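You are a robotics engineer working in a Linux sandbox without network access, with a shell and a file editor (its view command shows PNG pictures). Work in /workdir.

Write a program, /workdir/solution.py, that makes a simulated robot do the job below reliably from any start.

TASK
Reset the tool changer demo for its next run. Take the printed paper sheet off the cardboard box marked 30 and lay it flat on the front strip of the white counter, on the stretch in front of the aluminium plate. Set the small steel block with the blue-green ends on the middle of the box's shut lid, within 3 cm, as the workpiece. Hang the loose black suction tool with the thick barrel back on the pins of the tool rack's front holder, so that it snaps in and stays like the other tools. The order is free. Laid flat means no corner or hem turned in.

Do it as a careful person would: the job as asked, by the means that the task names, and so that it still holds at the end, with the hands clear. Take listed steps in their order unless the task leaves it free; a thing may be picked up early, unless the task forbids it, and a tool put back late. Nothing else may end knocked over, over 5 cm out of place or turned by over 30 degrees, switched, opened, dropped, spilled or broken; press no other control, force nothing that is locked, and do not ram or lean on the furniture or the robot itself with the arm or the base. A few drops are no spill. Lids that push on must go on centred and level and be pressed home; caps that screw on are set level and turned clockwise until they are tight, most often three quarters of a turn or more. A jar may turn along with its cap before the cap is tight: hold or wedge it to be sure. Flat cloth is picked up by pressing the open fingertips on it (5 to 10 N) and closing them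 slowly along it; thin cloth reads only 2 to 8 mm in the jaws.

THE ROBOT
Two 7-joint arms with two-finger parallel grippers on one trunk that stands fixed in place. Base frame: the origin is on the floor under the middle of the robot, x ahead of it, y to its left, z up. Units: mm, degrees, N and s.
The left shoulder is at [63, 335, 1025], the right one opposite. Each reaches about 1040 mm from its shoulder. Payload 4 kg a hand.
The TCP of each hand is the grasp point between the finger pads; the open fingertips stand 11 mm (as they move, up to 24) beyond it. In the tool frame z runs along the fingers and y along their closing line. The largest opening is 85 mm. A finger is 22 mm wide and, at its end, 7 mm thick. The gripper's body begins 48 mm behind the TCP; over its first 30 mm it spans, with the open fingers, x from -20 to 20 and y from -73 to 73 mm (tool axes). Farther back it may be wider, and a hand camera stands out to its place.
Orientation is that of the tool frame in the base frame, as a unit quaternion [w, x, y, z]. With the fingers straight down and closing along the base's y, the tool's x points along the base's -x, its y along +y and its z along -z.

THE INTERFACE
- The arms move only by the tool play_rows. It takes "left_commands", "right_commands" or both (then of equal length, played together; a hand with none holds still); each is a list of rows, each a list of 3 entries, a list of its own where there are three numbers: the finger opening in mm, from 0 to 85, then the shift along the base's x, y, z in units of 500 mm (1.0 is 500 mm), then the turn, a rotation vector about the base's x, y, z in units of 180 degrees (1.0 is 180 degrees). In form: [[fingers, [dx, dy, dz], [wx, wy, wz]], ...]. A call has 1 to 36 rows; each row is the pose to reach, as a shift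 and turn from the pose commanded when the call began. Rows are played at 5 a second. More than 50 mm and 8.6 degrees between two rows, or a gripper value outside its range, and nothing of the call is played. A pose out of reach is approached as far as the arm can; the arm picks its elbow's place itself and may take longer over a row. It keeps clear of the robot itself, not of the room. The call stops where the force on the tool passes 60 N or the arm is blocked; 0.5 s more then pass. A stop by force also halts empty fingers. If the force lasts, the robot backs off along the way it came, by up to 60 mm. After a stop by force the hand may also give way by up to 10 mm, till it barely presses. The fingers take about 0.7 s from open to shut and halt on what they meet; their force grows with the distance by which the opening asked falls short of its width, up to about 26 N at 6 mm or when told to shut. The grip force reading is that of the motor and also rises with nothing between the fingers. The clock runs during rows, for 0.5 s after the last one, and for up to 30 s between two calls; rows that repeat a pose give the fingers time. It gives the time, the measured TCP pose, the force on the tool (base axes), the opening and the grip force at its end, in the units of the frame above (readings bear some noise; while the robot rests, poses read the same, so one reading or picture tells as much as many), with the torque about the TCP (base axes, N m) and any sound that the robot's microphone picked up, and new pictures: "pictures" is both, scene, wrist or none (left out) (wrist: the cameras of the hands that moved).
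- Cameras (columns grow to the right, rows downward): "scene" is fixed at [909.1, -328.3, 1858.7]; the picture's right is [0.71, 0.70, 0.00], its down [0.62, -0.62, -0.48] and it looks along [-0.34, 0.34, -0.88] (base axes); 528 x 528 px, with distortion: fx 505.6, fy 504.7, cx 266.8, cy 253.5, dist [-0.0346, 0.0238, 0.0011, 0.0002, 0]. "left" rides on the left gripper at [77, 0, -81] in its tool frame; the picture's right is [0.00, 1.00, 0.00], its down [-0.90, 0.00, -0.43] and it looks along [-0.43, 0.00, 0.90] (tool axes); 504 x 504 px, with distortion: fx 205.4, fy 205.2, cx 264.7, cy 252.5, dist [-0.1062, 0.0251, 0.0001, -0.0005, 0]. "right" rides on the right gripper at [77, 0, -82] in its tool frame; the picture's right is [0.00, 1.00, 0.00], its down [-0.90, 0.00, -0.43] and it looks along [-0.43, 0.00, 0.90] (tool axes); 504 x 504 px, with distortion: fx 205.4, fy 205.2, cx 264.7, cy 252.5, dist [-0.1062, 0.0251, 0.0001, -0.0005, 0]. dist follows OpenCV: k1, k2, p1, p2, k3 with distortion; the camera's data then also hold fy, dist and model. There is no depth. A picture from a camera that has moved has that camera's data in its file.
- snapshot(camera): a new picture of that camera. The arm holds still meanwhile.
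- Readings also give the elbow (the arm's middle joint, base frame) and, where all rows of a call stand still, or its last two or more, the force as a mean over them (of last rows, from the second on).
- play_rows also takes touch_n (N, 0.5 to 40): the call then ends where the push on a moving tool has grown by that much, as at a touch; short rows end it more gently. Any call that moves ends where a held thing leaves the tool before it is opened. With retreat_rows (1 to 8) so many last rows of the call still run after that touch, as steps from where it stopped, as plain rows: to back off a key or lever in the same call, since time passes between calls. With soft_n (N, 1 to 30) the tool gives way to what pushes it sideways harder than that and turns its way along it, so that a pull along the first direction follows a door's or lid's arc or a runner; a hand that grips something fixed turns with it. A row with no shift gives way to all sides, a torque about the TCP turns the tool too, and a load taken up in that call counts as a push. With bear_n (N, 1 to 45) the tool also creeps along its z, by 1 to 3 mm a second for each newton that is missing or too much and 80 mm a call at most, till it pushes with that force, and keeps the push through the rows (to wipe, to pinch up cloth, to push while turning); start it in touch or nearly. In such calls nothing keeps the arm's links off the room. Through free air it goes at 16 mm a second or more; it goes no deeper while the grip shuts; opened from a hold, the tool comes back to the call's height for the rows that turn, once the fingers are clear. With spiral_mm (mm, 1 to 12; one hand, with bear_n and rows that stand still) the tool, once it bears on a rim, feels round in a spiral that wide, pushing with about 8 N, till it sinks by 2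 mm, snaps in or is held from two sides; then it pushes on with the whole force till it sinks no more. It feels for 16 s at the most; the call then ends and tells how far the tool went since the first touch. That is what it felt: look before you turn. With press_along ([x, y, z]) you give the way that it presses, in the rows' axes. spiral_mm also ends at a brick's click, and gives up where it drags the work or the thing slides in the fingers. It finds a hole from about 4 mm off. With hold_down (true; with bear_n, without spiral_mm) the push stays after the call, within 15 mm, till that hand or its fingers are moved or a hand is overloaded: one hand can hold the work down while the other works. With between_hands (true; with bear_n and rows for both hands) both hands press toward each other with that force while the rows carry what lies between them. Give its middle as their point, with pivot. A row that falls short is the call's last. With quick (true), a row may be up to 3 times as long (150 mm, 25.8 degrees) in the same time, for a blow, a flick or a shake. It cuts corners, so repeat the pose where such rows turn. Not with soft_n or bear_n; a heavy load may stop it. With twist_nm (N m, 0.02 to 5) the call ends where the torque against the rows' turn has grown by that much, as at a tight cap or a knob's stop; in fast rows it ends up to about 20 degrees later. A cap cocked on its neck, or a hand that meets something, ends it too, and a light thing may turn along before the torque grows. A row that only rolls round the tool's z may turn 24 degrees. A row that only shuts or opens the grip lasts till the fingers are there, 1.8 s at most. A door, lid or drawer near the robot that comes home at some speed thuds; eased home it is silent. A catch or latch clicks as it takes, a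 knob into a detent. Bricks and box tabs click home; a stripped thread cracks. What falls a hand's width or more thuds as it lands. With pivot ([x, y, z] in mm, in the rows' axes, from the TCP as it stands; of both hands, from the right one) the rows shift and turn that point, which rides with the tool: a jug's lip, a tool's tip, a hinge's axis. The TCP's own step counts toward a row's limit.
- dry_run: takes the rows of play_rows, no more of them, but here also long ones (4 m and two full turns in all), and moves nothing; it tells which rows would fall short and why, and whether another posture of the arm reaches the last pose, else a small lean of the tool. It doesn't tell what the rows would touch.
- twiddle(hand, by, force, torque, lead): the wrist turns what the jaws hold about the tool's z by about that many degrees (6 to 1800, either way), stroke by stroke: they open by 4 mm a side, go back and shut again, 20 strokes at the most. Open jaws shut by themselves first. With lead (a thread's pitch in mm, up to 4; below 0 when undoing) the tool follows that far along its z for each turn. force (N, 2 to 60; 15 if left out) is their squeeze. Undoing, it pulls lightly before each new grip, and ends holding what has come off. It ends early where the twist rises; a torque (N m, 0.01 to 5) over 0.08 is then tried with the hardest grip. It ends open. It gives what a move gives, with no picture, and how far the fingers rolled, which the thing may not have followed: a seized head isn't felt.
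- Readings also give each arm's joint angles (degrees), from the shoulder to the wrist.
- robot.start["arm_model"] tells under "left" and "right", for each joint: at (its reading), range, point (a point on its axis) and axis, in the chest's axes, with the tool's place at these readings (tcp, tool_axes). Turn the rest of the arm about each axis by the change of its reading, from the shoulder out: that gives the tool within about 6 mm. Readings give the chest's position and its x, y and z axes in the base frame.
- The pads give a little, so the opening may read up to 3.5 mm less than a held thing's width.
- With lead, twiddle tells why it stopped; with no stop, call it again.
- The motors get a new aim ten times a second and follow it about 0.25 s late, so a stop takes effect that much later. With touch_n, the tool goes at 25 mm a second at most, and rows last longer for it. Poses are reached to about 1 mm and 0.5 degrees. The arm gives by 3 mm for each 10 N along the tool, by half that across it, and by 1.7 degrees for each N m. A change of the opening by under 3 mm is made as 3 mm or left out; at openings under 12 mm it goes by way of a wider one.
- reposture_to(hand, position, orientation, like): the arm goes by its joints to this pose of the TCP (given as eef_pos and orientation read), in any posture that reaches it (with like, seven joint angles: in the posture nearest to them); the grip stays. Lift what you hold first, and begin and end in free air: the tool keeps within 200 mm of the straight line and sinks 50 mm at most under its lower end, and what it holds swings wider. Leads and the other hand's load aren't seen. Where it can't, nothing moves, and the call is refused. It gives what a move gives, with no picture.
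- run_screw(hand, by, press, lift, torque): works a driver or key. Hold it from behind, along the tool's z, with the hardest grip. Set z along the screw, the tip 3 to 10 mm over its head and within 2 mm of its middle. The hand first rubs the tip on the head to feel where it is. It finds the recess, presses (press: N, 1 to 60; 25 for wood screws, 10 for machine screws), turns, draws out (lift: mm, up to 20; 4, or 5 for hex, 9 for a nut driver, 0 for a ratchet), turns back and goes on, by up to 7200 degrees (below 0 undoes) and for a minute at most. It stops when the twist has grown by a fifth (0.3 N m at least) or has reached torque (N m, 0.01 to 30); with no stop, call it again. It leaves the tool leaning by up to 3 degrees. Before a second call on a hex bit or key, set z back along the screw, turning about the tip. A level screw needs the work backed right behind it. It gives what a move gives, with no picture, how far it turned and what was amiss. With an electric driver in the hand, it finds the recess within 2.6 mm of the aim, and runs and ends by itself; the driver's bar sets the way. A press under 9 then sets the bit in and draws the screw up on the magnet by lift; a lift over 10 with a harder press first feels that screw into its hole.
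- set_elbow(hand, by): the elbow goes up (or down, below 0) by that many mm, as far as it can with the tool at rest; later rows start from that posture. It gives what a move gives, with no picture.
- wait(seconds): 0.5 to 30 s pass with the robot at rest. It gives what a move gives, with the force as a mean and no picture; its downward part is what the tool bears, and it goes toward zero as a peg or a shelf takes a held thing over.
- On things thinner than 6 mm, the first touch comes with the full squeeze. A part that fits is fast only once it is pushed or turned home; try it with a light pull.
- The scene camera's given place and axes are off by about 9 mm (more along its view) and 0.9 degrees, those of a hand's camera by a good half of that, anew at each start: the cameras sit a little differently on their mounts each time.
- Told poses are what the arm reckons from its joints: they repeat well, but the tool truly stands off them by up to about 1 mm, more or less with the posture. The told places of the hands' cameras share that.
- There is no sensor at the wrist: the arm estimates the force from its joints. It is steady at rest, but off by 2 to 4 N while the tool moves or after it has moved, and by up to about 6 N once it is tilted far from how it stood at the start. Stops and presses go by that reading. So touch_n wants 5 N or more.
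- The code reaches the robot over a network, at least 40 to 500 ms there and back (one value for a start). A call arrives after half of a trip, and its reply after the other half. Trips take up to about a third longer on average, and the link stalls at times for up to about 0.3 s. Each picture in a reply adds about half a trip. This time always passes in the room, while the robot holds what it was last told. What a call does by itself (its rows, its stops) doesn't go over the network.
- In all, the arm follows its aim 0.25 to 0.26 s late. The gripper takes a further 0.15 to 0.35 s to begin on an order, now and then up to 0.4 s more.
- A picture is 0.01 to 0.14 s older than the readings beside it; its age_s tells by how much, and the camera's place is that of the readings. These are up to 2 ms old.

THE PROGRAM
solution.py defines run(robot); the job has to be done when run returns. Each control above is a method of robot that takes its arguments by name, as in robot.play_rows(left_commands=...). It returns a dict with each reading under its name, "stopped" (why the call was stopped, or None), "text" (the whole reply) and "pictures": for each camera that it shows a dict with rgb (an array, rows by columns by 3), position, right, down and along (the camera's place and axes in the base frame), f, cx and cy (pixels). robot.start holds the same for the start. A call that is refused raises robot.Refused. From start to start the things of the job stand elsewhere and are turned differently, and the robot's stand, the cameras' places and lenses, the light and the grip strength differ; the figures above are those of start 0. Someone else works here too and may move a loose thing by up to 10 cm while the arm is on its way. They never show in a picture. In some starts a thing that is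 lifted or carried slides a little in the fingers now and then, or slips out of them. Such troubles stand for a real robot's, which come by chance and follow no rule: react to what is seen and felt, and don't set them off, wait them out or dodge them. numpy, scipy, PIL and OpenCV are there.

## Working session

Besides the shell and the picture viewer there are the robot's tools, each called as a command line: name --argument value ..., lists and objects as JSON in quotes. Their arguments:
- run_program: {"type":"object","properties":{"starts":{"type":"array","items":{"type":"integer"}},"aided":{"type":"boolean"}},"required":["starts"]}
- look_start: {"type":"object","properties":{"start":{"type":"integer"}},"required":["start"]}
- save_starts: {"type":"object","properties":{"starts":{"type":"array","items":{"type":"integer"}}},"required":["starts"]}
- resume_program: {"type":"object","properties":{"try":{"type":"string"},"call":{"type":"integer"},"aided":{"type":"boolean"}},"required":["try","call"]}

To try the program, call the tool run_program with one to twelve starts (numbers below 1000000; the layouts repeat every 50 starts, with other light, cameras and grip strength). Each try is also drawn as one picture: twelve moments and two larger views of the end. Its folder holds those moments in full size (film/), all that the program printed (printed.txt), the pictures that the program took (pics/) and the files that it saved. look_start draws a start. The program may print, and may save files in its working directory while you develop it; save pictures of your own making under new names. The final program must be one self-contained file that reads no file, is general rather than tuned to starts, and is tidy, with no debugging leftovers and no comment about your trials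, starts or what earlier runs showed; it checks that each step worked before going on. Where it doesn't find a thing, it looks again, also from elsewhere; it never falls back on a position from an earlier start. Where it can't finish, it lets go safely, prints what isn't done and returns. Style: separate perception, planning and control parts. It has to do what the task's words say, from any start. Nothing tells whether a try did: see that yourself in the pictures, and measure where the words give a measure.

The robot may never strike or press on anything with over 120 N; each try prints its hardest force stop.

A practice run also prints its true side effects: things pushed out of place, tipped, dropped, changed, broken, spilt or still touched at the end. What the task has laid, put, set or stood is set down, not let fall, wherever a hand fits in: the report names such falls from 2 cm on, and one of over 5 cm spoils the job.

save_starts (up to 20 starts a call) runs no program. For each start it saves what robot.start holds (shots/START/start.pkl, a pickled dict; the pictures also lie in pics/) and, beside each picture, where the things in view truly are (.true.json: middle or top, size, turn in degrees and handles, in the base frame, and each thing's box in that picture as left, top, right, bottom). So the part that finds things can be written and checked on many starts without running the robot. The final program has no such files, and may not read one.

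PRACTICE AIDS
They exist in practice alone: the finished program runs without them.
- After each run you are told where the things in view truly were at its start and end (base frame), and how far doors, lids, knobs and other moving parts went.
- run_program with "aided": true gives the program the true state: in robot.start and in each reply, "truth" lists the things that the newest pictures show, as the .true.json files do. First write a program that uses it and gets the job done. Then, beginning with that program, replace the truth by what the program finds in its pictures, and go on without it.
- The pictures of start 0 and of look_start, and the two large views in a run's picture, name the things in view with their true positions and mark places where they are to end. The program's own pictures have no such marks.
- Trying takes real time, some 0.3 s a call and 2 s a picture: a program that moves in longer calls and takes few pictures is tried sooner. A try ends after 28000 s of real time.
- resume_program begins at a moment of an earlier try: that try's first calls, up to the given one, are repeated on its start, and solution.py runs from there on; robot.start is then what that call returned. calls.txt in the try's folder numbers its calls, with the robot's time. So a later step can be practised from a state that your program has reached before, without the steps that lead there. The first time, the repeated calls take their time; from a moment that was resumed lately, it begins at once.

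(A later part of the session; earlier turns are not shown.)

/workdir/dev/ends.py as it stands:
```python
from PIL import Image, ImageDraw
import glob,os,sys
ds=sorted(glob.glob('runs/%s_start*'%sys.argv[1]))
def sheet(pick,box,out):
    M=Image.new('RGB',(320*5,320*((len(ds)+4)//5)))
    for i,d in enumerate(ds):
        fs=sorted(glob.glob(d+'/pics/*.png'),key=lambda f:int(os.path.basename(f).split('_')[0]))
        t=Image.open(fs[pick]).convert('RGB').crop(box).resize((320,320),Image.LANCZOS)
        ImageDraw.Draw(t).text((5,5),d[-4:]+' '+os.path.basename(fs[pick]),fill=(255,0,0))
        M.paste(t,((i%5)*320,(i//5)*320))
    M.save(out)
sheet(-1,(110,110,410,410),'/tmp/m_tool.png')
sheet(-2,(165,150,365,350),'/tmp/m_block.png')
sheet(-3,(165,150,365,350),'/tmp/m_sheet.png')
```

run_program --starts '[4030,4031,4032,4033,4034,4035,4036,4037,4038,4039,4040,4041]' --aided false

```text
start 4030: the program ran to its end; ended at 538 s after 291 calls; force stops 0; side effects: none; picture: runs/050_start4030/film.png
truly, at the start (base frame, mm): printed paper sheet middle [845.0, 145.0, 918.0], its own corners [[791.0, 227.0, 918.0], [792.0, 63.0, 920.0], [899.0, 63.0, 918.0], [898.0, 228.0, 919.0]], 100% lying open; counter front strip top [605.0, 170.0, 850.0], turned -90.0 degrees; small sample block middle [592.0, 69.0, 859.0], turned -135.0 degrees; box top top [846.0, 145.0, 918.0], turned -90.0 degrees; front tool holder middle [873.0, -40.0, 1028.0], turned 87.0 degrees
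truly, at the end (base frame, mm): printed paper sheet middle [616.0, 101.0, 850.0], its own corners [[563.0, 183.0, 850.0], [563.0, 19.0, 852.0], [670.0, 18.0, 850.0], [670.0, 183.0, 851.0]], 100% lying open; counter front strip top [605.0, 170.0, 850.0], turned -90.0 degrees; small sample block middle [846.0, 145.0, 927.0], turned -1.0 degrees; box top top [845.0, 145.0, 918.0], turned -90.0 degrees; front tool holder middle [873.0, -40.0, 1028.0], turned 87.0 degrees; demo flyer middle [585.0, -630.0, 850.0], its own corners [[500.0, -727.0, 850.0], [647.0, -742.0, 850.0], [669.0, -533.0, 850.0], [522.0, -518.0, 850.0]], 100% lying open
truly, parts that move: white cardboard box lid turns from 0 (shut) to 165 (open) degrees: -0 at the start, -0 to -0 on the way, -0 at the end; grey laptop ctrl key slides from 0 (shut) to 2 (open) mm: -0 at the start, -0 to -0 on the way, -0 at the end; grey laptop caps key slides from 0 (shut) to 2 (open) mm: -0 at the start, -0 to -0 on the way, -0 at the end; dark laptop right key slides from 0 (shut) to 2 (open) mm: -0 at the start, -0 to -0 on the way, -0 at the end; dark laptop down key slides from 0 (shut) to 2 (open) mm: -0 at the start, -0 to -0 on the way, -0 at the end; dark laptop end key slides from 0 (shut) to 2 (open) mm: -0 at the start, -0 to -0 on the way, -0 at the end; dark laptop up key slides from 0 (shut) to 2 (open) mm: -0 at the start, -0 to -0 on the way, -0 at the end; dark laptop left key slides from 0 (shut) to 2 (open) mm: -0 at the start, -0 to -0 on the way, -0 at the end
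Setback: the block is no longer where it was.
Done: the sheet is laid flat on the counter's front strip
Done: the block is set on the middle of the box's lid
Done: the suction tool is snapped onto the rack's front holder

start 4031: the program ran to its end; ended at 433 s after 249 calls; force stops 0; side effects: none; picture: runs/050_start4031/film.png
truly, at the start (base frame, mm): printed paper sheet middle [845.0, 95.0, 918.0], its own corners [[791.0, 177.0, 918.0], [792.0, 13.0, 920.0], [899.0, 13.0, 918.0], [898.0, 178.0, 919.0]], 100% lying open; counter front strip top [605.0, 120.0, 850.0], turned -90.0 degrees; small sample block middle [641.0, -419.0, 859.0], turned -151.0 degrees; box top top [846.0, 95.0, 918.0], turned -90.0 degrees; front tool holder middle [873.0, -90.0, 1028.0], turned 87.0 degrees
truly, at the end (base frame, mm): printed paper sheet middle [617.0, 48.0, 850.0], its own corners [[564.0, 131.0, 850.0], [563.0, -34.0, 852.0], [670.0, -35.0, 850.0], [671.0, 130.0, 851.0]], 100% lying open; counter front strip top [605.0, 120.0, 850.0], turned -90.0 degrees; small sample block middle [844.0, 94.0, 927.0], turned -180.0 degrees; box top top [845.0, 95.0, 918.0], turned -90.0 degrees; front tool holder middle [873.0, -90.0, 1028.0], turned 87.0 degrees
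truly, parts that move: white cardboard box lid turns from 0 (shut) to 165 (open) degrees: -0 at the start, -0 to -0 on the way, -0 at the end; grey laptop ctrl key slides from 0 (shut) to 2 (open) mm: -0 at the start, -0 to -0 on the way, -0 at the end; grey laptop caps key slides from 0 (shut) to 2 (open) mm: -0 at the start, -0 to -0 on the way, -0 at the end; dark laptop right key slides from 0 (shut) to 2 (open) mm: -0 at the start, -0 to -0 on the way, -0 at the end; dark laptop down key slides from 0 (shut) to 2 (open) mm: -0 at the start, -0 to -0 on the way, -0 at the end; dark laptop end key slides from 0 (shut) to 2 (open) mm: -0 at the start, -0 to -0 on the way, -0 at the end; dark laptop up key slides from 0 (shut) to 2 (open) mm: -0 at the start, -0 to -0 on the way, -0 at the end; dark laptop left key slides from 0 (shut) to 2 (open) mm: -0 at the start, -0 to -0 on the way, -0 at the end
Setback: stopped in row 4 (right hand): the held thing left the tool; the commanded pose is now the measured one.
Setback: stopped in row 2 (right hand): the held thing left the tool; the commanded pose is now the measured one.
Setback: stopped in row 31 (right hand): the held thing left the tool; the commanded pose is now the measured one.
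Done: the sheet is laid flat on the counter's front strip
Done: the block is set on the middle of the box's lid
Done: the suction tool is snapped onto the rack's front holder

start 4032: the program ran to its end; ended at 393 s after 217 calls; force stops 0; side effects: none; picture: runs/050_start4032/film.png
truly, at the start (base frame, mm): printed paper sheet middle [845.0, 45.0, 918.0], its own corners [[791.0, 127.0, 918.0], [792.0, -37.0, 920.0], [899.0, -37.0, 918.0], [898.0, 128.0, 919.0]], 100% lying open; counter front strip top [605.0, 70.0, 850.0], turned -90.0 degrees; small sample block middle [539.0, -222.0, 859.0], turned 102.0 degrees; box top top [846.0, 45.0, 918.0], turned -90.0 degrees; front tool holder middle [873.0, -140.0, 1028.0], turned 87.0 degrees
truly, at the end (base frame, mm): printed paper sheet middle [619.0, -2.0, 850.0], its own corners [[566.0, 80.0, 850.0], [565.0, -85.0, 852.0], [672.0, -85.0, 850.0], [673.0, 80.0, 851.0]], 100% lying open; counter front strip top [605.0, 70.0, 850.0], turned -90.0 degrees; small sample block middle [843.0, 46.0, 927.0], turned 180.0 degrees; box top top [845.0, 45.0, 918.0], turned -90.0 degrees; front tool holder middle [873.0, -140.0, 1028.0], turned 87.0 degrees
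truly, parts that move: white cardboard box lid turns from 0 (shut) to 165 (open) degrees: -0 at the start, -0 to -0 on the way, -0 at the end; grey laptop ctrl key slides from 0 (shut) to 2 (open) mm: -0 at the start, -0 to -0 on the way, -0 at the end; grey laptop caps key slides from 0 (shut) to 2 (open) mm: -0 at the start, -0 to -0 on the way, -0 at the end; dark laptop right key slides from 0 (shut) to 2 (open) mm: -0 at the start, -0 to -0 on the way, -0 at the end; dark laptop down key slides from 0 (shut) to 2 (open) mm: -0 at the start, -0 to -0 on the way, -0 at the end; dark laptop end key slides from 0 (shut) to 2 (open) mm: -0 at the start, -0 to -0 on the way, -0 at the end; dark laptop up key slides from 0 (shut) to 2 (open) mm: -0 at the start, -0 to -0 on the way, -0 at the end; dark laptop pgdn key slides from 0 (shut) to 2 (open) mm: -0 at the start, -0 to -0 on the way, -0 at the end
Done: the sheet is laid flat on the counter's front strip
Done: the block is set on the middle of the box's lid
Done: the suction tool is snapped onto the rack's front holder

start 4033: the program ran to its end; ended at 413 s after 235 calls; force stops 0; side effects: none; picture: runs/050_start4033/film.png
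truly, at the start (base frame, mm): printed paper sheet middle [845.0, 145.0, 918.0], its own corners [[791.0, 227.0, 918.0], [792.0, 63.0, 920.0], [899.0, 63.0, 918.0], [898.0, 228.0, 919.0]], 100% lying open; counter front strip top [605.0, 170.0, 850.0], turned -90.0 degrees; small sample block middle [638.0, -223.0, 859.0], turned -69.0 degrees; box top top [846.0, 145.0, 918.0], turned -90.0 degrees; front tool holder middle [873.0, -40.0, 1028.0], turned 87.0 degrees
truly, at the end (base frame, mm): printed paper sheet middle [617.0, 100.0, 850.0], its own corners [[564.0, 183.0, 850.0], [564.0, 18.0, 852.0], [671.0, 18.0, 850.0], [671.0, 183.0, 851.0]], 100% lying open; counter front strip top [605.0, 170.0, 850.0], turned -90.0 degrees; small sample block middle [845.0, 145.0, 927.0], turned 0.0 degrees; box top top [845.0, 145.0, 918.0], turned -90.0 degrees; front tool holder middle [873.0, -40.0, 1028.0], turned 87.0 degrees; demo flyer middle [585.0, -630.0, 850.0], its own corners [[500.0, -727.0, 850.0], [647.0, -742.0, 850.0], [669.0, -533.0, 850.0], [522.0, -518.0, 850.0]], 100% lying open
truly, parts that move: white cardboard box lid turns from 0 (shut) to 165 (open) degrees: -0 at the start, -0 to -0 on the way, -0 at the end; grey laptop ctrl key slides from 0 (shut) to 2 (open) mm: -0 at the start, -0 to -0 on the way, -0 at the end; grey laptop shift key slides from 0 (shut) to 2 (open) mm: -0 at the start, -0 to -0 on the way, -0 at the end; grey laptop caps key slides from 0 (shut) to 2 (open) mm: -0 at the start, -0 to -0 on the way, -0 at the end; dark laptop right key slides from 0 (shut) to 2 (open) mm: -0 at the start, -0 to -0 on the way, -0 at the end; dark laptop down key slides from 0 (shut) to 2 (open) mm: -0 at the start, -0 to -0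 on the way, -0 at the end; dark laptop end key slides from 0 (shut) to 2 (open) mm: -0 at the start, -0 to -0 on the way, -0 at the end; dark laptop up key slides from 0 (shut) to 2 (open) mm: -0 at the start, -0 to -0 on the way, -0 at the end
Done: the sheet is laid flat on the counter's front strip
Done: the block is set on the middle of the box's lid
Done: the suction tool is snapped onto the rack's front holder

start 4034: the program ran to its end; ended at 584 s after 275 calls; force stops 0; side effects: none; picture: runs/050_start4034/film.png
truly, at the start (base frame, mm): printed paper sheet middle [845.0, 95.0, 918.0], its own corners [[791.0, 177.0, 918.0], [792.0, 13.0, 920.0], [899.0, 13.0, 918.0], [898.0, 178.0, 919.0]], 100% lying open; counter front strip top [605.0, 120.0, 850.0], turned -90.0 degrees; small sample block middle [739.0, -393.0, 859.0], turned 119.0 degrees; box top top [846.0, 95.0, 918.0], turned -90.0 degrees; front tool holder middle [873.0, -90.0, 1028.0], turned 87.0 degrees
truly, at the end (base frame, mm): printed paper sheet middle [616.0, 50.0, 850.0], its own corners [[562.0, 133.0, 850.0], [563.0, -32.0, 852.0], [670.0, -32.0, 850.0], [669.0, 133.0, 851.0]], 100% lying open; counter front strip top [605.0, 120.0, 850.0], turned -90.0 degrees; small sample block middle [844.0, 95.0, 927.0], turned 180.0 degrees; box top top [845.0, 95.0, 918.0], turned -90.0 degrees; front tool holder middle [873.0, -90.0, 1028.0], turned 87.0 degrees
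truly, parts that move: white cardboard box lid turns from 0 (shut) to 165 (open) degrees: -0 at the start, -0 to -0 on the way, -0 at the end; grey laptop ctrl key slides from 0 (shut) to 2 (open) mm: -0 at the start, -0 to -0 on the way, -0 at the end; grey laptop caps key slides from 0 (shut) to 2 (open) mm: -0 at the start, -0 to -0 on the way, -0 at the end; dark laptop right key slides from 0 (shut) to 2 (open) mm: -0 at the start, -0 to -0 on the way, -0 at the end; dark laptop down key slides from 0 (shut) to 2 (open) mm: -0 at the start, -0 to -0 on the way, -0 at the end; dark laptop end key slides from 0 (shut) to 2 (open) mm: -0 at the start, -0 to -0 on the way, -0 at the end; dark laptop up key slides from 0 (shut) to 2 (open) mm: -0 at the start, -0 to -0 on the way, -0 at the end; dark laptop left key slides from 0 (shut) to 2 (open) mm: -0 at the start, -0 to -0 on the way, -0 at the end
Setback: stopped in row 20 (right hand): the held thing left the tool; the commanded pose is now the measured one.
Setback: stopped in row 4 (right hand): the held thing left the tool; the commanded pose is now the measured one.
Done: the sheet is laid flat on the counter's front strip
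Done: the block is set on the middle of the box's lid
Done: the suction tool is snapped onto the rack's front holder

start 4035: the program ran to its end; ended at 463 s after 231 calls; force stops 0; side effects: none; picture: runs/050_start4035/film.png
truly, at the start (base frame, mm): printed paper sheet middle [745.0, 95.0, 918.0], its own corners [[691.0, 177.0, 918.0], [692.0, 13.0, 920.0], [799.0, 13.0, 918.0], [798.0, 178.0, 919.0]], 100% lying open; counter front strip top [505.0, 120.0, 850.0], turned -90.0 degrees; small sample block middle [518.0, -168.0, 859.0], turned 161.0 degrees; box top top [746.0, 95.0, 918.0], turned -90.0 degrees; front tool holder middle [773.0, -90.0, 1028.0], turned 87.0 degrees
truly, at the end (base frame, mm): printed paper sheet middle [514.0, 64.0, 850.0], its own corners [[449.0, 137.0, 850.0], [474.0, -26.0, 852.0], [580.0, -10.0, 850.0], [555.0, 153.0, 851.0]], 100% lying open; counter front strip top [505.0, 120.0, 850.0], turned -90.0 degrees; small sample block middle [745.0, 94.0, 927.0], turned -180.0 degrees; box top top [746.0, 95.0, 918.0], turned -90.0 degrees; front tool holder middle [773.0, -90.0, 1028.0], turned 87.0 degrees; grey laptop network plug middle [695.0, -477.0, 862.0], turned 1.0 degrees; demo flyer middle [485.0, -680.0, 850.0], its own corners [[400.0, -777.0, 850.0], [547.0, -792.0, 850.0], [569.0, -583.0, 850.0], [422.0, -568.0, 850.0]], 100% lying open; grey laptop ctrl key middle [722.0, -512.0, 873.0], slid to -0.0 (shut 0.0, open 2.0)
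truly, parts that move: white cardboard box lid turns from 0 (shut) to 165 (open) degrees: -0 at the start, -0 to -0 on the way, -0 at the end; grey laptop ctrl key slides from 0 (shut) to 2 (open) mm: -0 at the start, -0 to -0 on the way, -0 at the end; grey laptop caps key slides from 0 (shut) to 2 (open) mm: -0 at the start, -0 to -0 on the way, -0 at the end; dark laptop right key slides from 0 (shut) to 2 (open) mm: -0 at the start, -0 to -0 on the way, -0 at the end; dark laptop down key slides from 0 (shut) to 2 (open) mm: -0 at the start, -0 to -0 on the way, -0 at the end; dark laptop up key slides from 0 (shut) to 2 (open) mm: -0 at the start, -0 to -0 on the way, -0 at the end; dark laptop end key slides from 0 (shut) to 2 (open) mm: -0 at the start, -0 to -0 on the way, -0 at the end; dark laptop left key slides from 0 (shut) to 2 (open) mm: -0 at the start, -0 to -0 on the way, -0 at the end
Setback: stopped in row 18 (right hand): the held thing left the tool; the commanded pose is now the measured one.
Done: the sheet is laid flat on the counter's front strip
Done: the block is set on the middle of the box's lid
Done: the suction tool is snapped onto the rack's front holder

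start 4036: the program ran to its end; ended at 421 s after 238 calls; force stops 0; side effects: none; picture: runs/050_start4036/film.png
truly, at the start (base frame, mm): printed paper sheet middle [795.0, 95.0, 918.0], its own corners [[741.0, 177.0, 918.0], [742.0, 13.0, 920.0], [849.0, 13.0, 918.0], [848.0, 178.0, 919.0]], 100% lying open; counter front strip top [555.0, 120.0, 850.0], turned -90.0 degrees; small sample block middle [615.0, -299.0, 859.0], turned 179.0 degrees; box top top [796.0, 95.0, 918.0], turned -90.0 degrees; front tool holder middle [823.0, -90.0, 1028.0], turned 87.0 degrees
truly, at the end (base frame, mm): printed paper sheet middle [569.0, 50.0, 850.0], its own corners [[515.0, 132.0, 851.0], [515.0, -33.0, 853.0], [622.0, -33.0, 850.0], [622.0, 132.0, 851.0]], 100% lying open; counter front strip top [555.0, 120.0, 850.0], turned -90.0 degrees; small sample block middle [794.0, 96.0, 927.0], turned 179.0 degrees; box top top [795.0, 95.0, 918.0], turned -90.0 degrees; front tool holder middle [823.0, -90.0, 1028.0], turned 87.0 degrees; demo flyer middle [535.0, -680.0, 850.0], its own corners [[450.0, -777.0, 850.0], [597.0, -792.0, 850.0], [619.0, -583.0, 850.0], [472.0, -568.0, 850.0]], 100% lying open
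truly, parts that move: white cardboard box lid turns from 0 (shut) to 165 (open) degrees: -0 at the start, -0 to -0 on the way, -0 at the end; grey laptop ctrl key slides from 0 (shut) to 2 (open) mm: -0 at the start, -0 to -0 on the way, -0 at the end; grey laptop caps key slides from 0 (shut) to 2 (open) mm: -0 at the start, -0 to -0 on the way, -0 at the end; dark laptop right key slides from 0 (shut) to 2 (open) mm: -0 at the start, -0 to -0 on the way, -0 at the end; dark laptop down key slides from 0 (shut) to 2 (open) mm: -0 at the start, -0 to -0 on the way, -0 at the end; dark laptop up key slides from 0 (shut) to 2 (open) mm: -0 at the start, -0 to -0 on the way, -0 at the end; dark laptop end key slides from 0 (shut) to 2 (open) mm: -0 at the start, -0 to -0 on the way, -0 at the end; dark laptop left key slides from 0 (shut) to 2 (open) mm: -0 at the start, -0 to -0 on the way, -0 at the end
Setback: the block is no longer where it was.
Done: the sheet is laid flat on the counter's front strip
Done: the block is set on the middle of the box's lid
Done: the suction tool is snapped onto the rack's front holder

start 4037: the program ran to its end; ended at 388 s after 205 calls; force stops 0; side effects: none; picture: runs/050_start4037/film.png
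truly, at the start (base frame, mm): printed paper sheet middle [745.0, 45.0, 918.0], its own corners [[691.0, 127.0, 918.0], [692.0, -37.0, 920.0], [799.0, -37.0, 918.0], [798.0, 128.0, 919.0]], 100% lying open; counter front strip top [505.0, 70.0, 850.0], turned -90.0 degrees; small sample block middle [450.0, -438.0, 859.0], turned 96.0 degrees; box top top [746.0, 45.0, 918.0], turned -90.0 degrees; front tool holder middle [773.0, -140.0, 1028.0], turned 87.0 degrees
truly, at the end (base frame, mm): printed paper sheet middle [517.0, -2.0, 850.0], its own corners [[464.0, 81.0, 850.0], [463.0, -84.0, 852.0], [570.0, -85.0, 850.0], [571.0, 80.0, 851.0]], 100% lying open; counter front strip top [505.0, 70.0, 850.0], turned -90.0 degrees; small sample block middle [746.0, 48.0, 927.0], turned 180.0 degrees; box top top [745.0, 45.0, 918.0], turned -90.0 degrees; front tool holder middle [773.0, -140.0, 1028.0], turned 87.0 degrees; suction tool middle [771.0, -192.0, 1026.0], turned 88.0 degrees; grey laptop network plug middle [695.0, -527.0, 862.0], turned 1.0 degrees
truly, parts that move: white cardboard box lid turns from 0 (shut) to 165 (open) degrees: -0 at the start, -0 to -0 on the way, -0 at the end; grey laptop ctrl key slides from 0 (shut) to 2 (open) mm: -0 at the start, -0 to -0 on the way, -0 at the end; grey laptop caps key slides from 0 (shut) to 2 (open) mm: -0 at the start, -0 to -0 on the way, -0 at the end; dark laptop right key slides from 0 (shut) to 2 (open) mm: -0 at the start, -0 to -0 on the way, -0 at the end; dark laptop down key slides from 0 (shut) to 2 (open) mm: -0 at the start, -0 to -0 on the way, -0 at the end; dark laptop up key slides from 0 (shut) to 2 (open) mm: -0 at the start, -0 to -0 on the way, -0 at the end; dark laptop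 end key slides from 0 (shut) to 2 (open) mm: -0 at the start, -0 to -0 on the way, -0 at the end; dark laptop left key slides from 0 (shut) to 2 (open) mm: -0 at the start, -0 to -0 on the way, -0 at the end
Done: the sheet is laid flat on the counter's front strip
Done: the block is set on the middle of the box's lid
Done: the suction tool is snapped onto the rack's front holder

start 4038: the program ran to its end; ended at 526 s after 256 calls; force stops 0; side effects: none; picture: runs/050_start4038/film.png
truly, at the start (base frame, mm): printed paper sheet middle [845.0, 145.0, 918.0], its own corners [[791.0, 227.0, 918.0], [792.0, 63.0, 920.0], [899.0, 63.0, 918.0], [898.0, 228.0, 919.0]], 100% lying open; counter front strip top [605.0, 170.0, 850.0], turned -90.0 degrees; small sample block middle [575.0, -146.0, 859.0], turned -64.0 degrees; box top top [846.0, 145.0, 918.0], turned -90.0 degrees; front tool holder middle [873.0, -40.0, 1028.0], turned 87.0 degrees
truly, at the end (base frame, mm): printed paper sheet middle [617.0, 101.0, 850.0], its own corners [[565.0, 184.0, 850.0], [562.0, 19.0, 853.0], [669.0, 17.0, 850.0], [672.0, 182.0, 851.0]], 100% lying open; counter front strip top [605.0, 170.0, 850.0], turned -90.0 degrees; small sample block middle [846.0, 146.0, 927.0], turned 0.0 degrees; box top top [845.0, 145.0, 918.0], turned -90.0 degrees; front tool holder middle [873.0, -40.0, 1028.0], turned 87.0 degrees; demo flyer middle [585.0, -630.0, 850.0], its own corners [[500.0, -727.0, 850.0], [647.0, -742.0, 850.0], [669.0, -533.0, 850.0], [522.0, -518.0, 850.0]], 100% lying open
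truly, parts that move: white cardboard box lid turns from 0 (shut) to 165 (open) degrees: -0 at the start, -0 to -0 on the way, -0 at the end; grey laptop ctrl key slides from 0 (shut) to 2 (open) mm: -0 at the start, -0 to -0 on the way, -0 at the end; grey laptop shift key slides from 0 (shut) to 2 (open) mm: -0 at the start, -0 to -0 on the way, -0 at the end; grey laptop caps key slides from 0 (shut) to 2 (open) mm: -0 at the start, -0 to -0 on the way, -0 at the end; dark laptop right key slides from 0 (shut) to 2 (open) mm: -0 at the start, -0 to -0 on the way, -0 at the end; dark laptop down key slides from 0 (shut) to 2 (open) mm: -0 at the start, -0 to -0 on the way, -0 at the end; dark laptop end key slides from 0 (shut) to 2 (open) mm: -0 at the start, -0 to -0 on the way, -0 at the end; dark laptop up key slides from 0 (shut) to 2 (open) mm: -0 at the start, -0 to -0 on the way, -0 at the end
Setback: stopped in row 8 (left hand): the held thing left the tool; the commanded pose is now the measured one.
Setback: stopped in row 23 (left hand): the held thing left the tool; the commanded pose is now the measured one.
Done: the sheet is laid flat on the counter's front strip
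Done: the block is set on the middle of the box's lid
Done: the suction tool is snapped onto the rack's front holder

start 4039: the program ran to its end; ended at 379 s after 207 calls; force stops 0; side effects: none; picture: runs/050_start4039/film.png
truly, at the start (base frame, mm): printed paper sheet middle [745.0, 95.0, 918.0], its own corners [[691.0, 177.0, 918.0], [692.0, 13.0, 920.0], [799.0, 13.0, 918.0], [798.0, 178.0, 919.0]], 100% lying open; counter front strip top [505.0, 120.0, 850.0], turned -90.0 degrees; small sample block middle [591.0, -382.0, 859.0], turned 8.0 degrees; box top top [746.0, 95.0, 918.0], turned -90.0 degrees; front tool holder middle [773.0, -90.0, 1028.0], turned 87.0 degrees
truly, at the end (base frame, mm): printed paper sheet middle [516.0, 50.0, 850.0], its own corners [[462.0, 132.0, 850.0], [462.0, -33.0, 852.0], [569.0, -33.0, 850.0], [569.0, 132.0, 851.0]], 100% lying open; counter front strip top [505.0, 120.0, 850.0], turned -90.0 degrees; small sample block middle [746.0, 95.0, 927.0], turned 0.0 degrees; box top top [745.0, 95.0, 918.0], turned -90.0 degrees; front tool holder middle [773.0, -90.0, 1028.0], turned 87.0 degrees; grey laptop network plug middle [695.0, -477.0, 862.0], turned 1.0 degrees; demo flyer middle [485.0, -680.0, 850.0], its own corners [[400.0, -777.0, 850.0], [547.0, -792.0, 850.0], [569.0, -583.0, 850.0], [422.0, -568.0, 850.0]], 100% lying open; grey laptop ctrl key middle [722.0, -512.0, 873.0], slid to -0.0 (shut 0.0, open 2.0)
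truly, parts that move: white cardboard box lid turns from 0 (shut) to 165 (open) degrees: -0 at the start, -0 to -0 on the way, -0 at the end; grey laptop ctrl key slides from 0 (shut) to 2 (open) mm: -0 at the start, -0 to -0 on the way, -0 at the end; dark laptop right key slides from 0 (shut) to 2 (open) mm: -0 at the start, -0 to -0 on the way, -0 at the end; grey laptop grave key slides from 0 (shut) to 2 (open) mm: -0 at the start, -0 to -0 on the way, -0 at the end; dark laptop down key slides from 0 (shut) to 2 (open) mm: -0 at the start, -0 to -0 on the way, -0 at the end; dark laptop up key slides from 0 (shut) to 2 (open) mm: -0 at the start, -0 to -0 on the way, -0 at the end; dark laptop end key slides from 0 (shut) to 2 (open) mm: -0 at the start, -0 to -0 on the way, -0 at the end; dark laptop left key slides from 0 (shut) to 2 (open) mm: -0 at the start, -0 to -0 on the way, -0 at the end
Done: the sheet is laid flat on the counter's front strip
Done: the block is set on the middle of the box's lid
Done: the suction tool is snapped onto the rack's front holder

start 4040: the program ran to its end; ended at 451 s after 226 calls; force stops 0; side effects: none; picture: runs/050_start4040/film.png
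truly, at the start (base frame, mm): printed paper sheet middle [795.0, 45.0, 918.0], its own corners [[741.0, 127.0, 918.0], [742.0, -37.0, 920.0], [849.0, -37.0, 918.0], [848.0, 128.0, 919.0]], 100% lying open; counter front strip top [555.0, 70.0, 850.0], turned -90.0 degrees; small sample block middle [561.0, -458.0, 859.0], turned 18.0 degrees; box top top [796.0, 45.0, 918.0], turned -90.0 degrees; front tool holder middle [823.0, -140.0, 1028.0], turned 87.0 degrees
truly, at the end (base frame, mm): printed paper sheet middle [566.0, 2.0, 850.0], its own corners [[512.0, 84.0, 850.0], [513.0, -81.0, 852.0], [620.0, -80.0, 850.0], [619.0, 85.0, 851.0]], 100% lying open; counter front strip top [555.0, 70.0, 850.0], turned -90.0 degrees; small sample block middle [796.0, 44.0, 927.0], turned 15.0 degrees; box top top [795.0, 45.0, 918.0], turned -90.0 degrees; front tool holder middle [823.0, -140.0, 1028.0], turned 87.0 degrees
truly, parts that move: white cardboard box lid turns from 0 (shut) to 165 (open) degrees: -0 at the start, -0 to -0 on the way, -0 at the end; grey laptop ctrl key slides from 0 (shut) to 2 (open) mm: -0 at the start, -0 to -0 on the way, -0 at the end; grey laptop caps key slides from 0 (shut) to 2 (open) mm: -0 at the start, -0 to -0 on the way, -0 at the end; dark laptop right key slides from 0 (shut) to 2 (open) mm: -0 at the start, -0 to -0 on the way, -0 at the end; dark laptop down key slides from 0 (shut) to 2 (open) mm: -0 at the start, -0 to -0 on the way, -0 at the end; dark laptop up key slides from 0 (shut) to 2 (open) mm: -0 at the start, -0 to -0 on the way, -0 at the end; dark laptop end key slides from 0 (shut) to 2 (open) mm: -0 at the start, -0 to -0 on the way, -0 at the end; dark laptop left key slides from 0 (shut)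 to 2 (open) mm: -0 at the start, -0 to -0 on the way, -0 at the end
Setback: the block is no longer where it was.
Done: the sheet is laid flat on the counter's front strip
Done: the block is set on the middle of the box's lid
Done: the suction tool is snapped onto the rack's front holder

start 4041: the program ran to its end; ended at 430 s after 230 calls; force stops 0; side effects: none; picture: runs/050_start4041/film.png
truly, at the start (base frame, mm): printed paper sheet middle [795.0, 145.0, 918.0], its own corners [[741.0, 227.0, 918.0], [742.0, 63.0, 920.0], [849.0, 63.0, 918.0], [848.0, 228.0, 919.0]], 100% lying open; counter front strip top [555.0, 170.0, 850.0], turned -90.0 degrees; small sample block middle [619.0, -226.0, 859.0], turned -164.0 degrees; box top top [796.0, 145.0, 918.0], turned -90.0 degrees; front tool holder middle [823.0, -40.0, 1028.0], turned 87.0 degrees
truly, at the end (base frame, mm): printed paper sheet middle [566.0, 100.0, 850.0], its own corners [[512.0, 182.0, 850.0], [513.0, 17.0, 852.0], [620.0, 17.0, 850.0], [619.0, 182.0, 851.0]], 100% lying open; counter front strip top [555.0, 170.0, 850.0], turned -90.0 degrees; small sample block middle [796.0, 145.0, 927.0], turned -165.0 degrees; box top top [795.0, 145.0, 918.0], turned -90.0 degrees; front tool holder middle [823.0, -40.0, 1028.0], turned 87.0 degrees; demo flyer middle [535.0, -630.0, 850.0], its own corners [[450.0, -727.0, 850.0], [597.0, -742.0, 850.0], [619.0, -533.0, 850.0], [472.0, -518.0, 850.0]], 100% lying open
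truly, parts that move: white cardboard box lid turns from 0 (shut) to 165 (open) degrees: -0 at the start, -0 to -0 on the way, -0 at the end; grey laptop ctrl key slides from 0 (shut) to 2 (open) mm: -0 at the start, -0 to -0 on the way, -0 at the end; grey laptop shift key slides from 0 (shut) to 2 (open) mm: -0 at the start, -0 to -0 on the way, -0 at the end; grey laptop caps key slides from 0 (shut) to 2 (open) mm: -0 at the start, -0 to -0 on the way, -0 at the end; dark laptop right key slides from 0 (shut) to 2 (open) mm: -0 at the start, -0 to -0 on the way, -0 at the end; dark laptop down key slides from 0 (shut) to 2 (open) mm: -0 at the start, -0 to -0 on the way, -0 at the end; dark laptop end key slides from 0 (shut) to 2 (open) mm: -0 at the start, -0 to -0 on the way, -0 at the end; dark laptop up key slides from 0 (shut) to 2 (open) mm: -0 at the start, -0 to -0 on the way, -0 at the end
Setback: the block is no longer where it was.
Done: the sheet is laid flat on the counter's front strip
Done: the block is set on the middle of the box's lid
Done: the suction tool is snapped onto the rack's front holder
```

```bash
cd /workdir; cp solution.py dev/solution_v050.py; rm -rf dev/src_v050; cp -r src dev/src_v050; cmp solution.py runs/050_start4030/solution.py && echo same; python3 dev/ends.py 050; awk 'length>120' solution.py | wc -l; grep -nE "NOTE|CHECK\(|LOG\(|VEC|#DEV|open\(|pickle|truth" solution.py
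```

```text
same
0
733:def way_into_open(block, angles, strip, things):
897:    def ease_open(self, opening):
1109:                self.drag("block", arm, press, way_into_open(block, angles, self.strip, things), gap=22, lag=2.8)
1171:        arm.ease_open(min(arm.width + 17, FULLY_OPEN))
1398:        arm.ease_open(58)
```

View /tmp/m_tool.png

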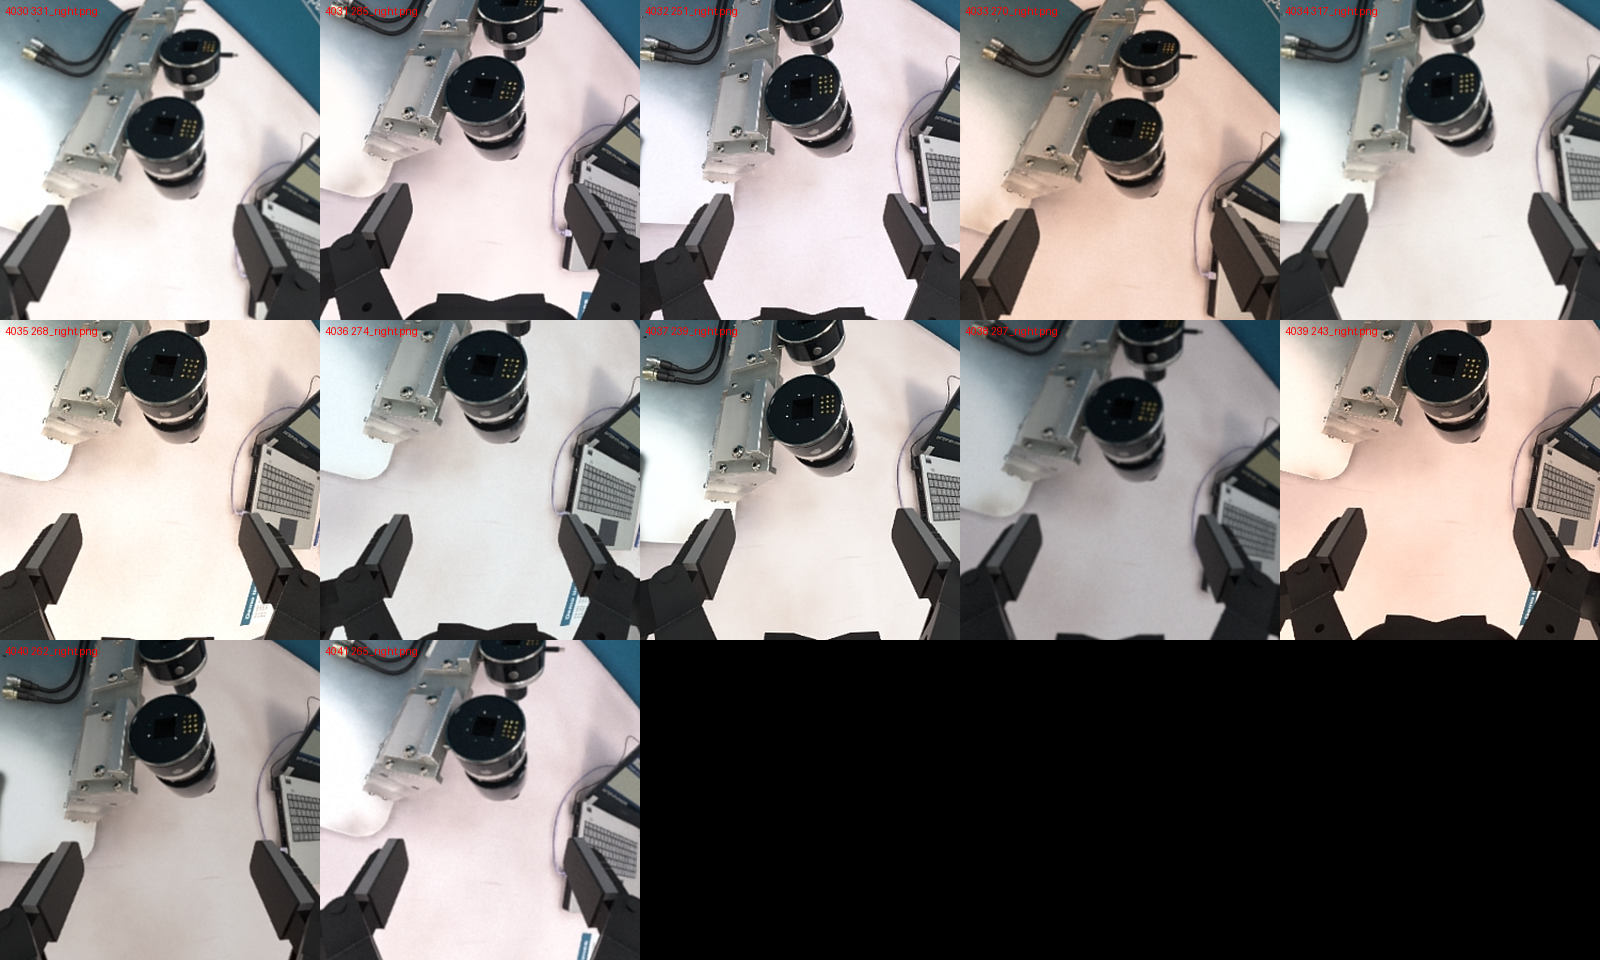

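View /tmp/m_block.png

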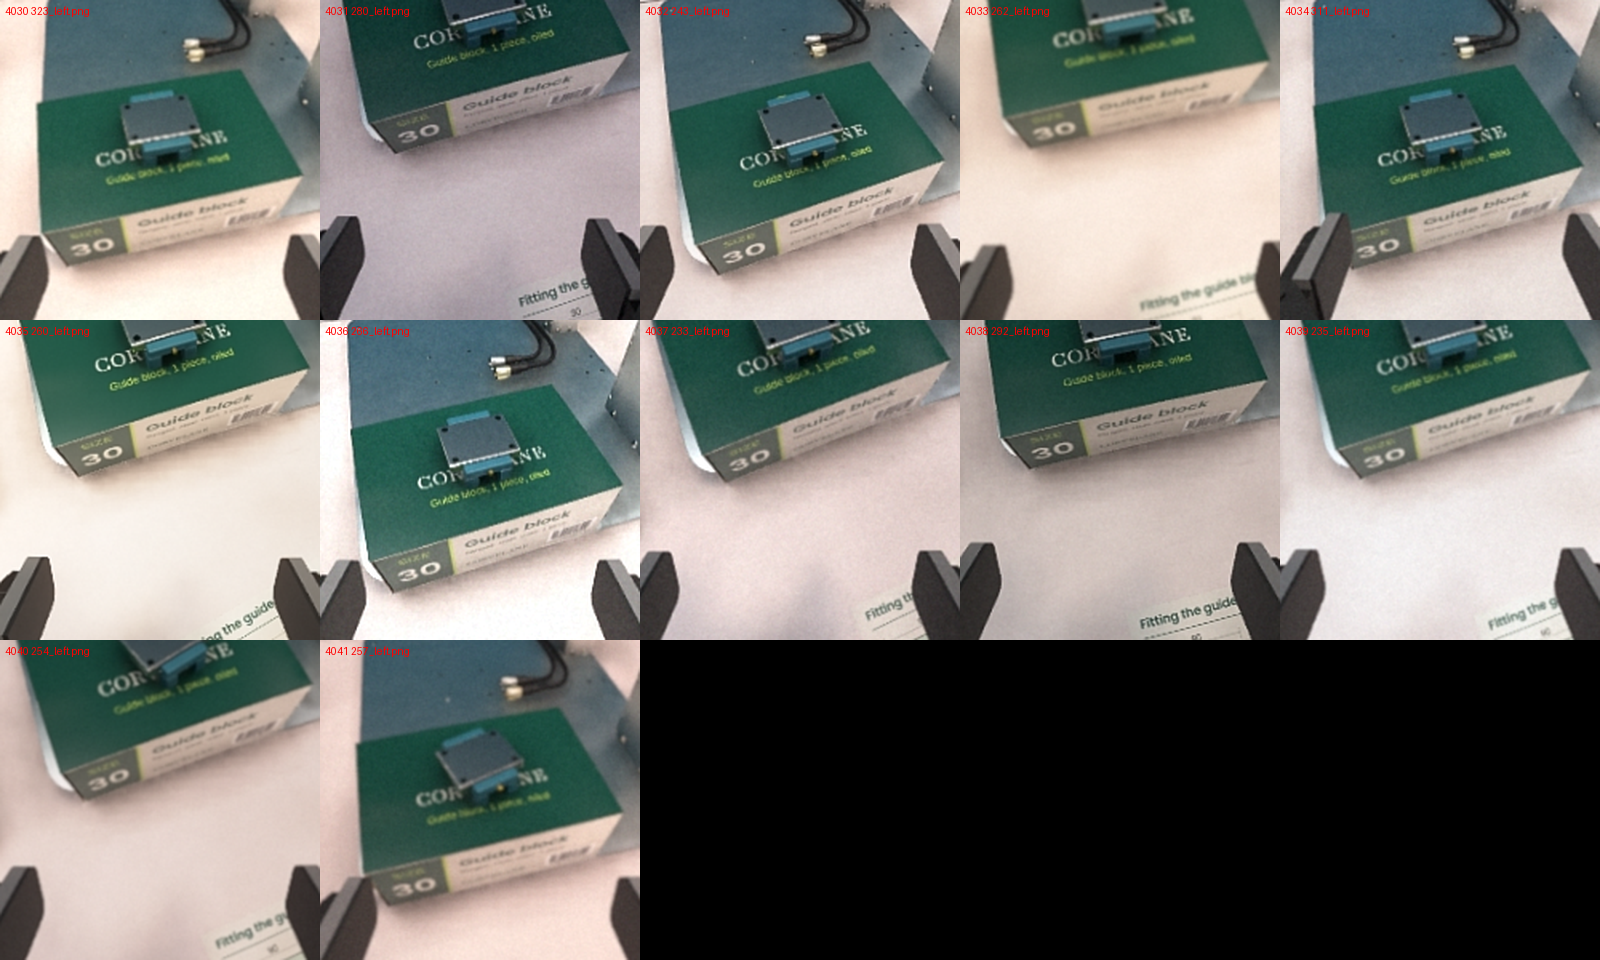

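View /tmp/m_sheet.png

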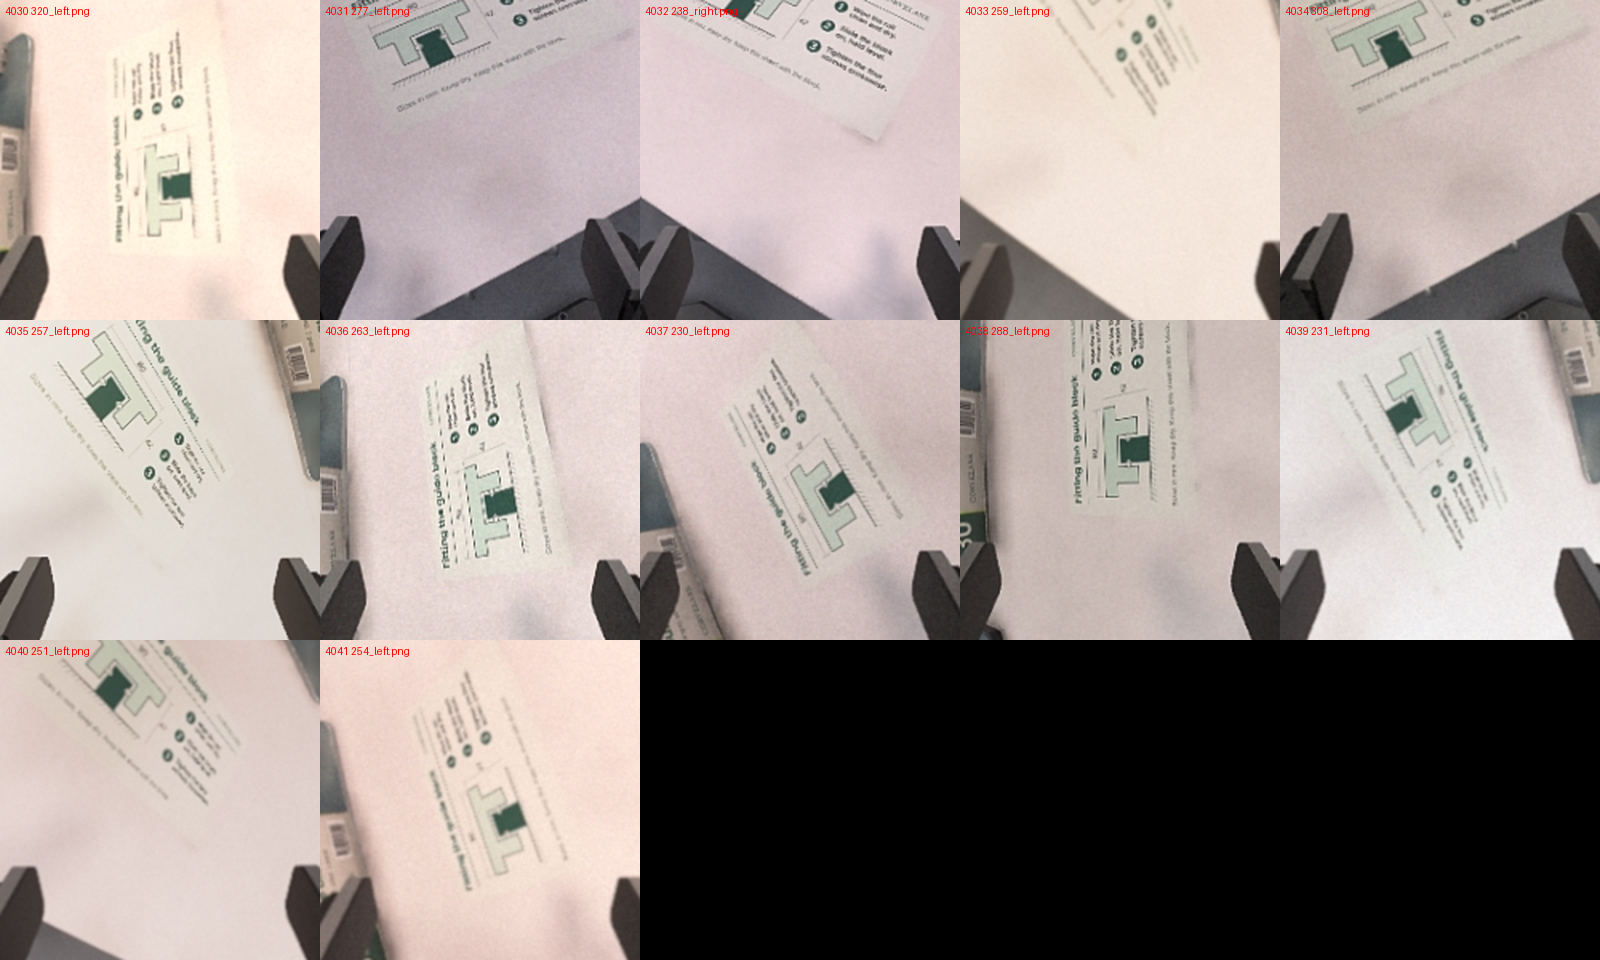

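```bash
cd /workdir; head -3 runs/050_start4031/calls.txt | cut -c1-220; for s in 4031 4034 4035 4038; do echo == $s; grep -n -B1 -i "left the tool" runs/050_start$s/calls.txt | cut -c1-220; done; for d in runs/050_*; do echo $d $(grep -ciE "click|snap " $d/calls.txt) $(grep -ci thud $d/calls.txt); done; cat dev/seq.py; grep -n "#" solution.py | cut -c1-130
```

```text
1 1.0 s play_rows
2 8.6 s reposture_to
3 8.7 s dry_run
== 4031
== 4034
== 4035
== 4038
runs/050_start4030 0 0
runs/050_start4031 0 0
runs/050_start4032 0 0
runs/050_start4033 0 0
runs/050_start4034 0 0
runs/050_start4035 0 0
runs/050_start4036 0 0
runs/050_start4037 0 0
runs/050_start4038 0 0
runs/050_start4039 0 0
runs/050_start4040 0 0
runs/050_start4041 0 0
from PIL import Image, ImageDraw
import glob,os,sys
d,lo,hi=sys.argv[1],int(sys.argv[2]),int(sys.argv[3])
fs=[f for f in sorted(glob.glob('runs/%s/pics/*.png'%d)) if lo<=int(os.path.basename(f).split('_')[0])<=hi]
M=Image.new('RGB',(260*6,260*((len(fs)+5)//6)))
for i,f in enumerate(fs):
    t=Image.open(f).convert('RGB').crop((90,70,440,420)).resize((260,260),Image.LANCZOS)
    ImageDraw.Draw(t).text((5,5),os.path.basename(f),fill=(255,0,0))
    M.paste(t,((i%6)*260,(i//6)*260))
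M.save('/tmp/seq.png')
18:# ======================================================================================
19:# Geometry
20:# ======================================================================================
71:# ======================================================================================
72:# The things' shapes
73:# ======================================================================================
74:# sheet: origin in its middle, x toward the title.
75:# box:   origin in the middle of the lid, x away from the side marked 30.
76:# block: origin in the middle of its foot, x through the blue-green ends.
77:# tool:  origin on its axis between the pin holes, y toward the head's end face, holes facing -z.
78:# rack:  origin where the front holder takes the tool's origin, x along the rack to the back.
79:# edge:  origin on the counter's front edge, x onto the counter.
85:PIN_REACH = 15.0  # how far from its seat the tool meets the tips of the pins
92:PROBE_TIP = (74.5, -68.8, 0.6)  # of the next tool on the rack, from the front holder's tilted seat
94:PLATE_SPAN = (23.0, 313.0)  # along the counter, leftward from the rack's origin
112:# ======================================================================================
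113:# Perception
114:# ======================================================================================
115:# A thing's look is a list of contrasts: pairs of points on it, of which the first shows more
116:# of a cue (dark, teal, ...) than the second. Its pose is the one that bears out most of them.
117:# The search starts at blobs of the look's cue and size, which mark the point called its anchor;
118:# height is that of the thing's origin, and threshold the least score that counts as seen.
532:# ======================================================================================
533:# Planning
534:# ======================================================================================
538:APPROACH = shift(z=-60)  # from a grasp back to where the hand waits and looks
539:HOVER = shift(z=15)  # from where a thing rests up to where it is carried
540:FREE_HEIGHT = COUNTER_HEIGHT + 300  # above everything on the counter
541:FARTHEST_ACROSS = 400  # how far past the robot's middle a hand is sent to look
542:REST_POSTURE = (0, -15, 0, 105, 0, 65, 0)  # joint angles with the elbow up and the wrist untwisted
544:BOUNDS = {  # boxes round each thing, as lowest and highest corners in its own frame
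548:    "rack": [((-40, 3, -200), (280, 75, 6)), ((50, -55, -55), (280, 25, 25)),  # frame and tools
549:             ((-140, 375, -200), (300, 800, -175)), ((60, 360, -200), (300, 800, 60)),  # a laptop on either side
571:# By the head, so that the push goes along the pins, and rolled away from the next tool on the rack.
772:# ======================================================================================
773:# Control
774:# ======================================================================================
934:# ======================================================================================
935:# The job
936:# ======================================================================================
937:# Each step's advance() looks, and either sees its goal reached or makes one move toward it.
947:        self.strip = None  # the middle of the front strip, in front of the plate
948:        self.engaged = None  # the arm whose hand is down at a thing or holds it
949:        self.load = None  # what it holds: its name, the grasp and where it was taken from
950:        self.failures = Counter()  # how often each hand has failed with each grasp
967:    # ---- looking
1070:    # ---- handling
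1239:        if box is None:  # the sheet hides the whole lid
1477:        for attempts in (18, 8):  # the second round checks that everything still holds
```

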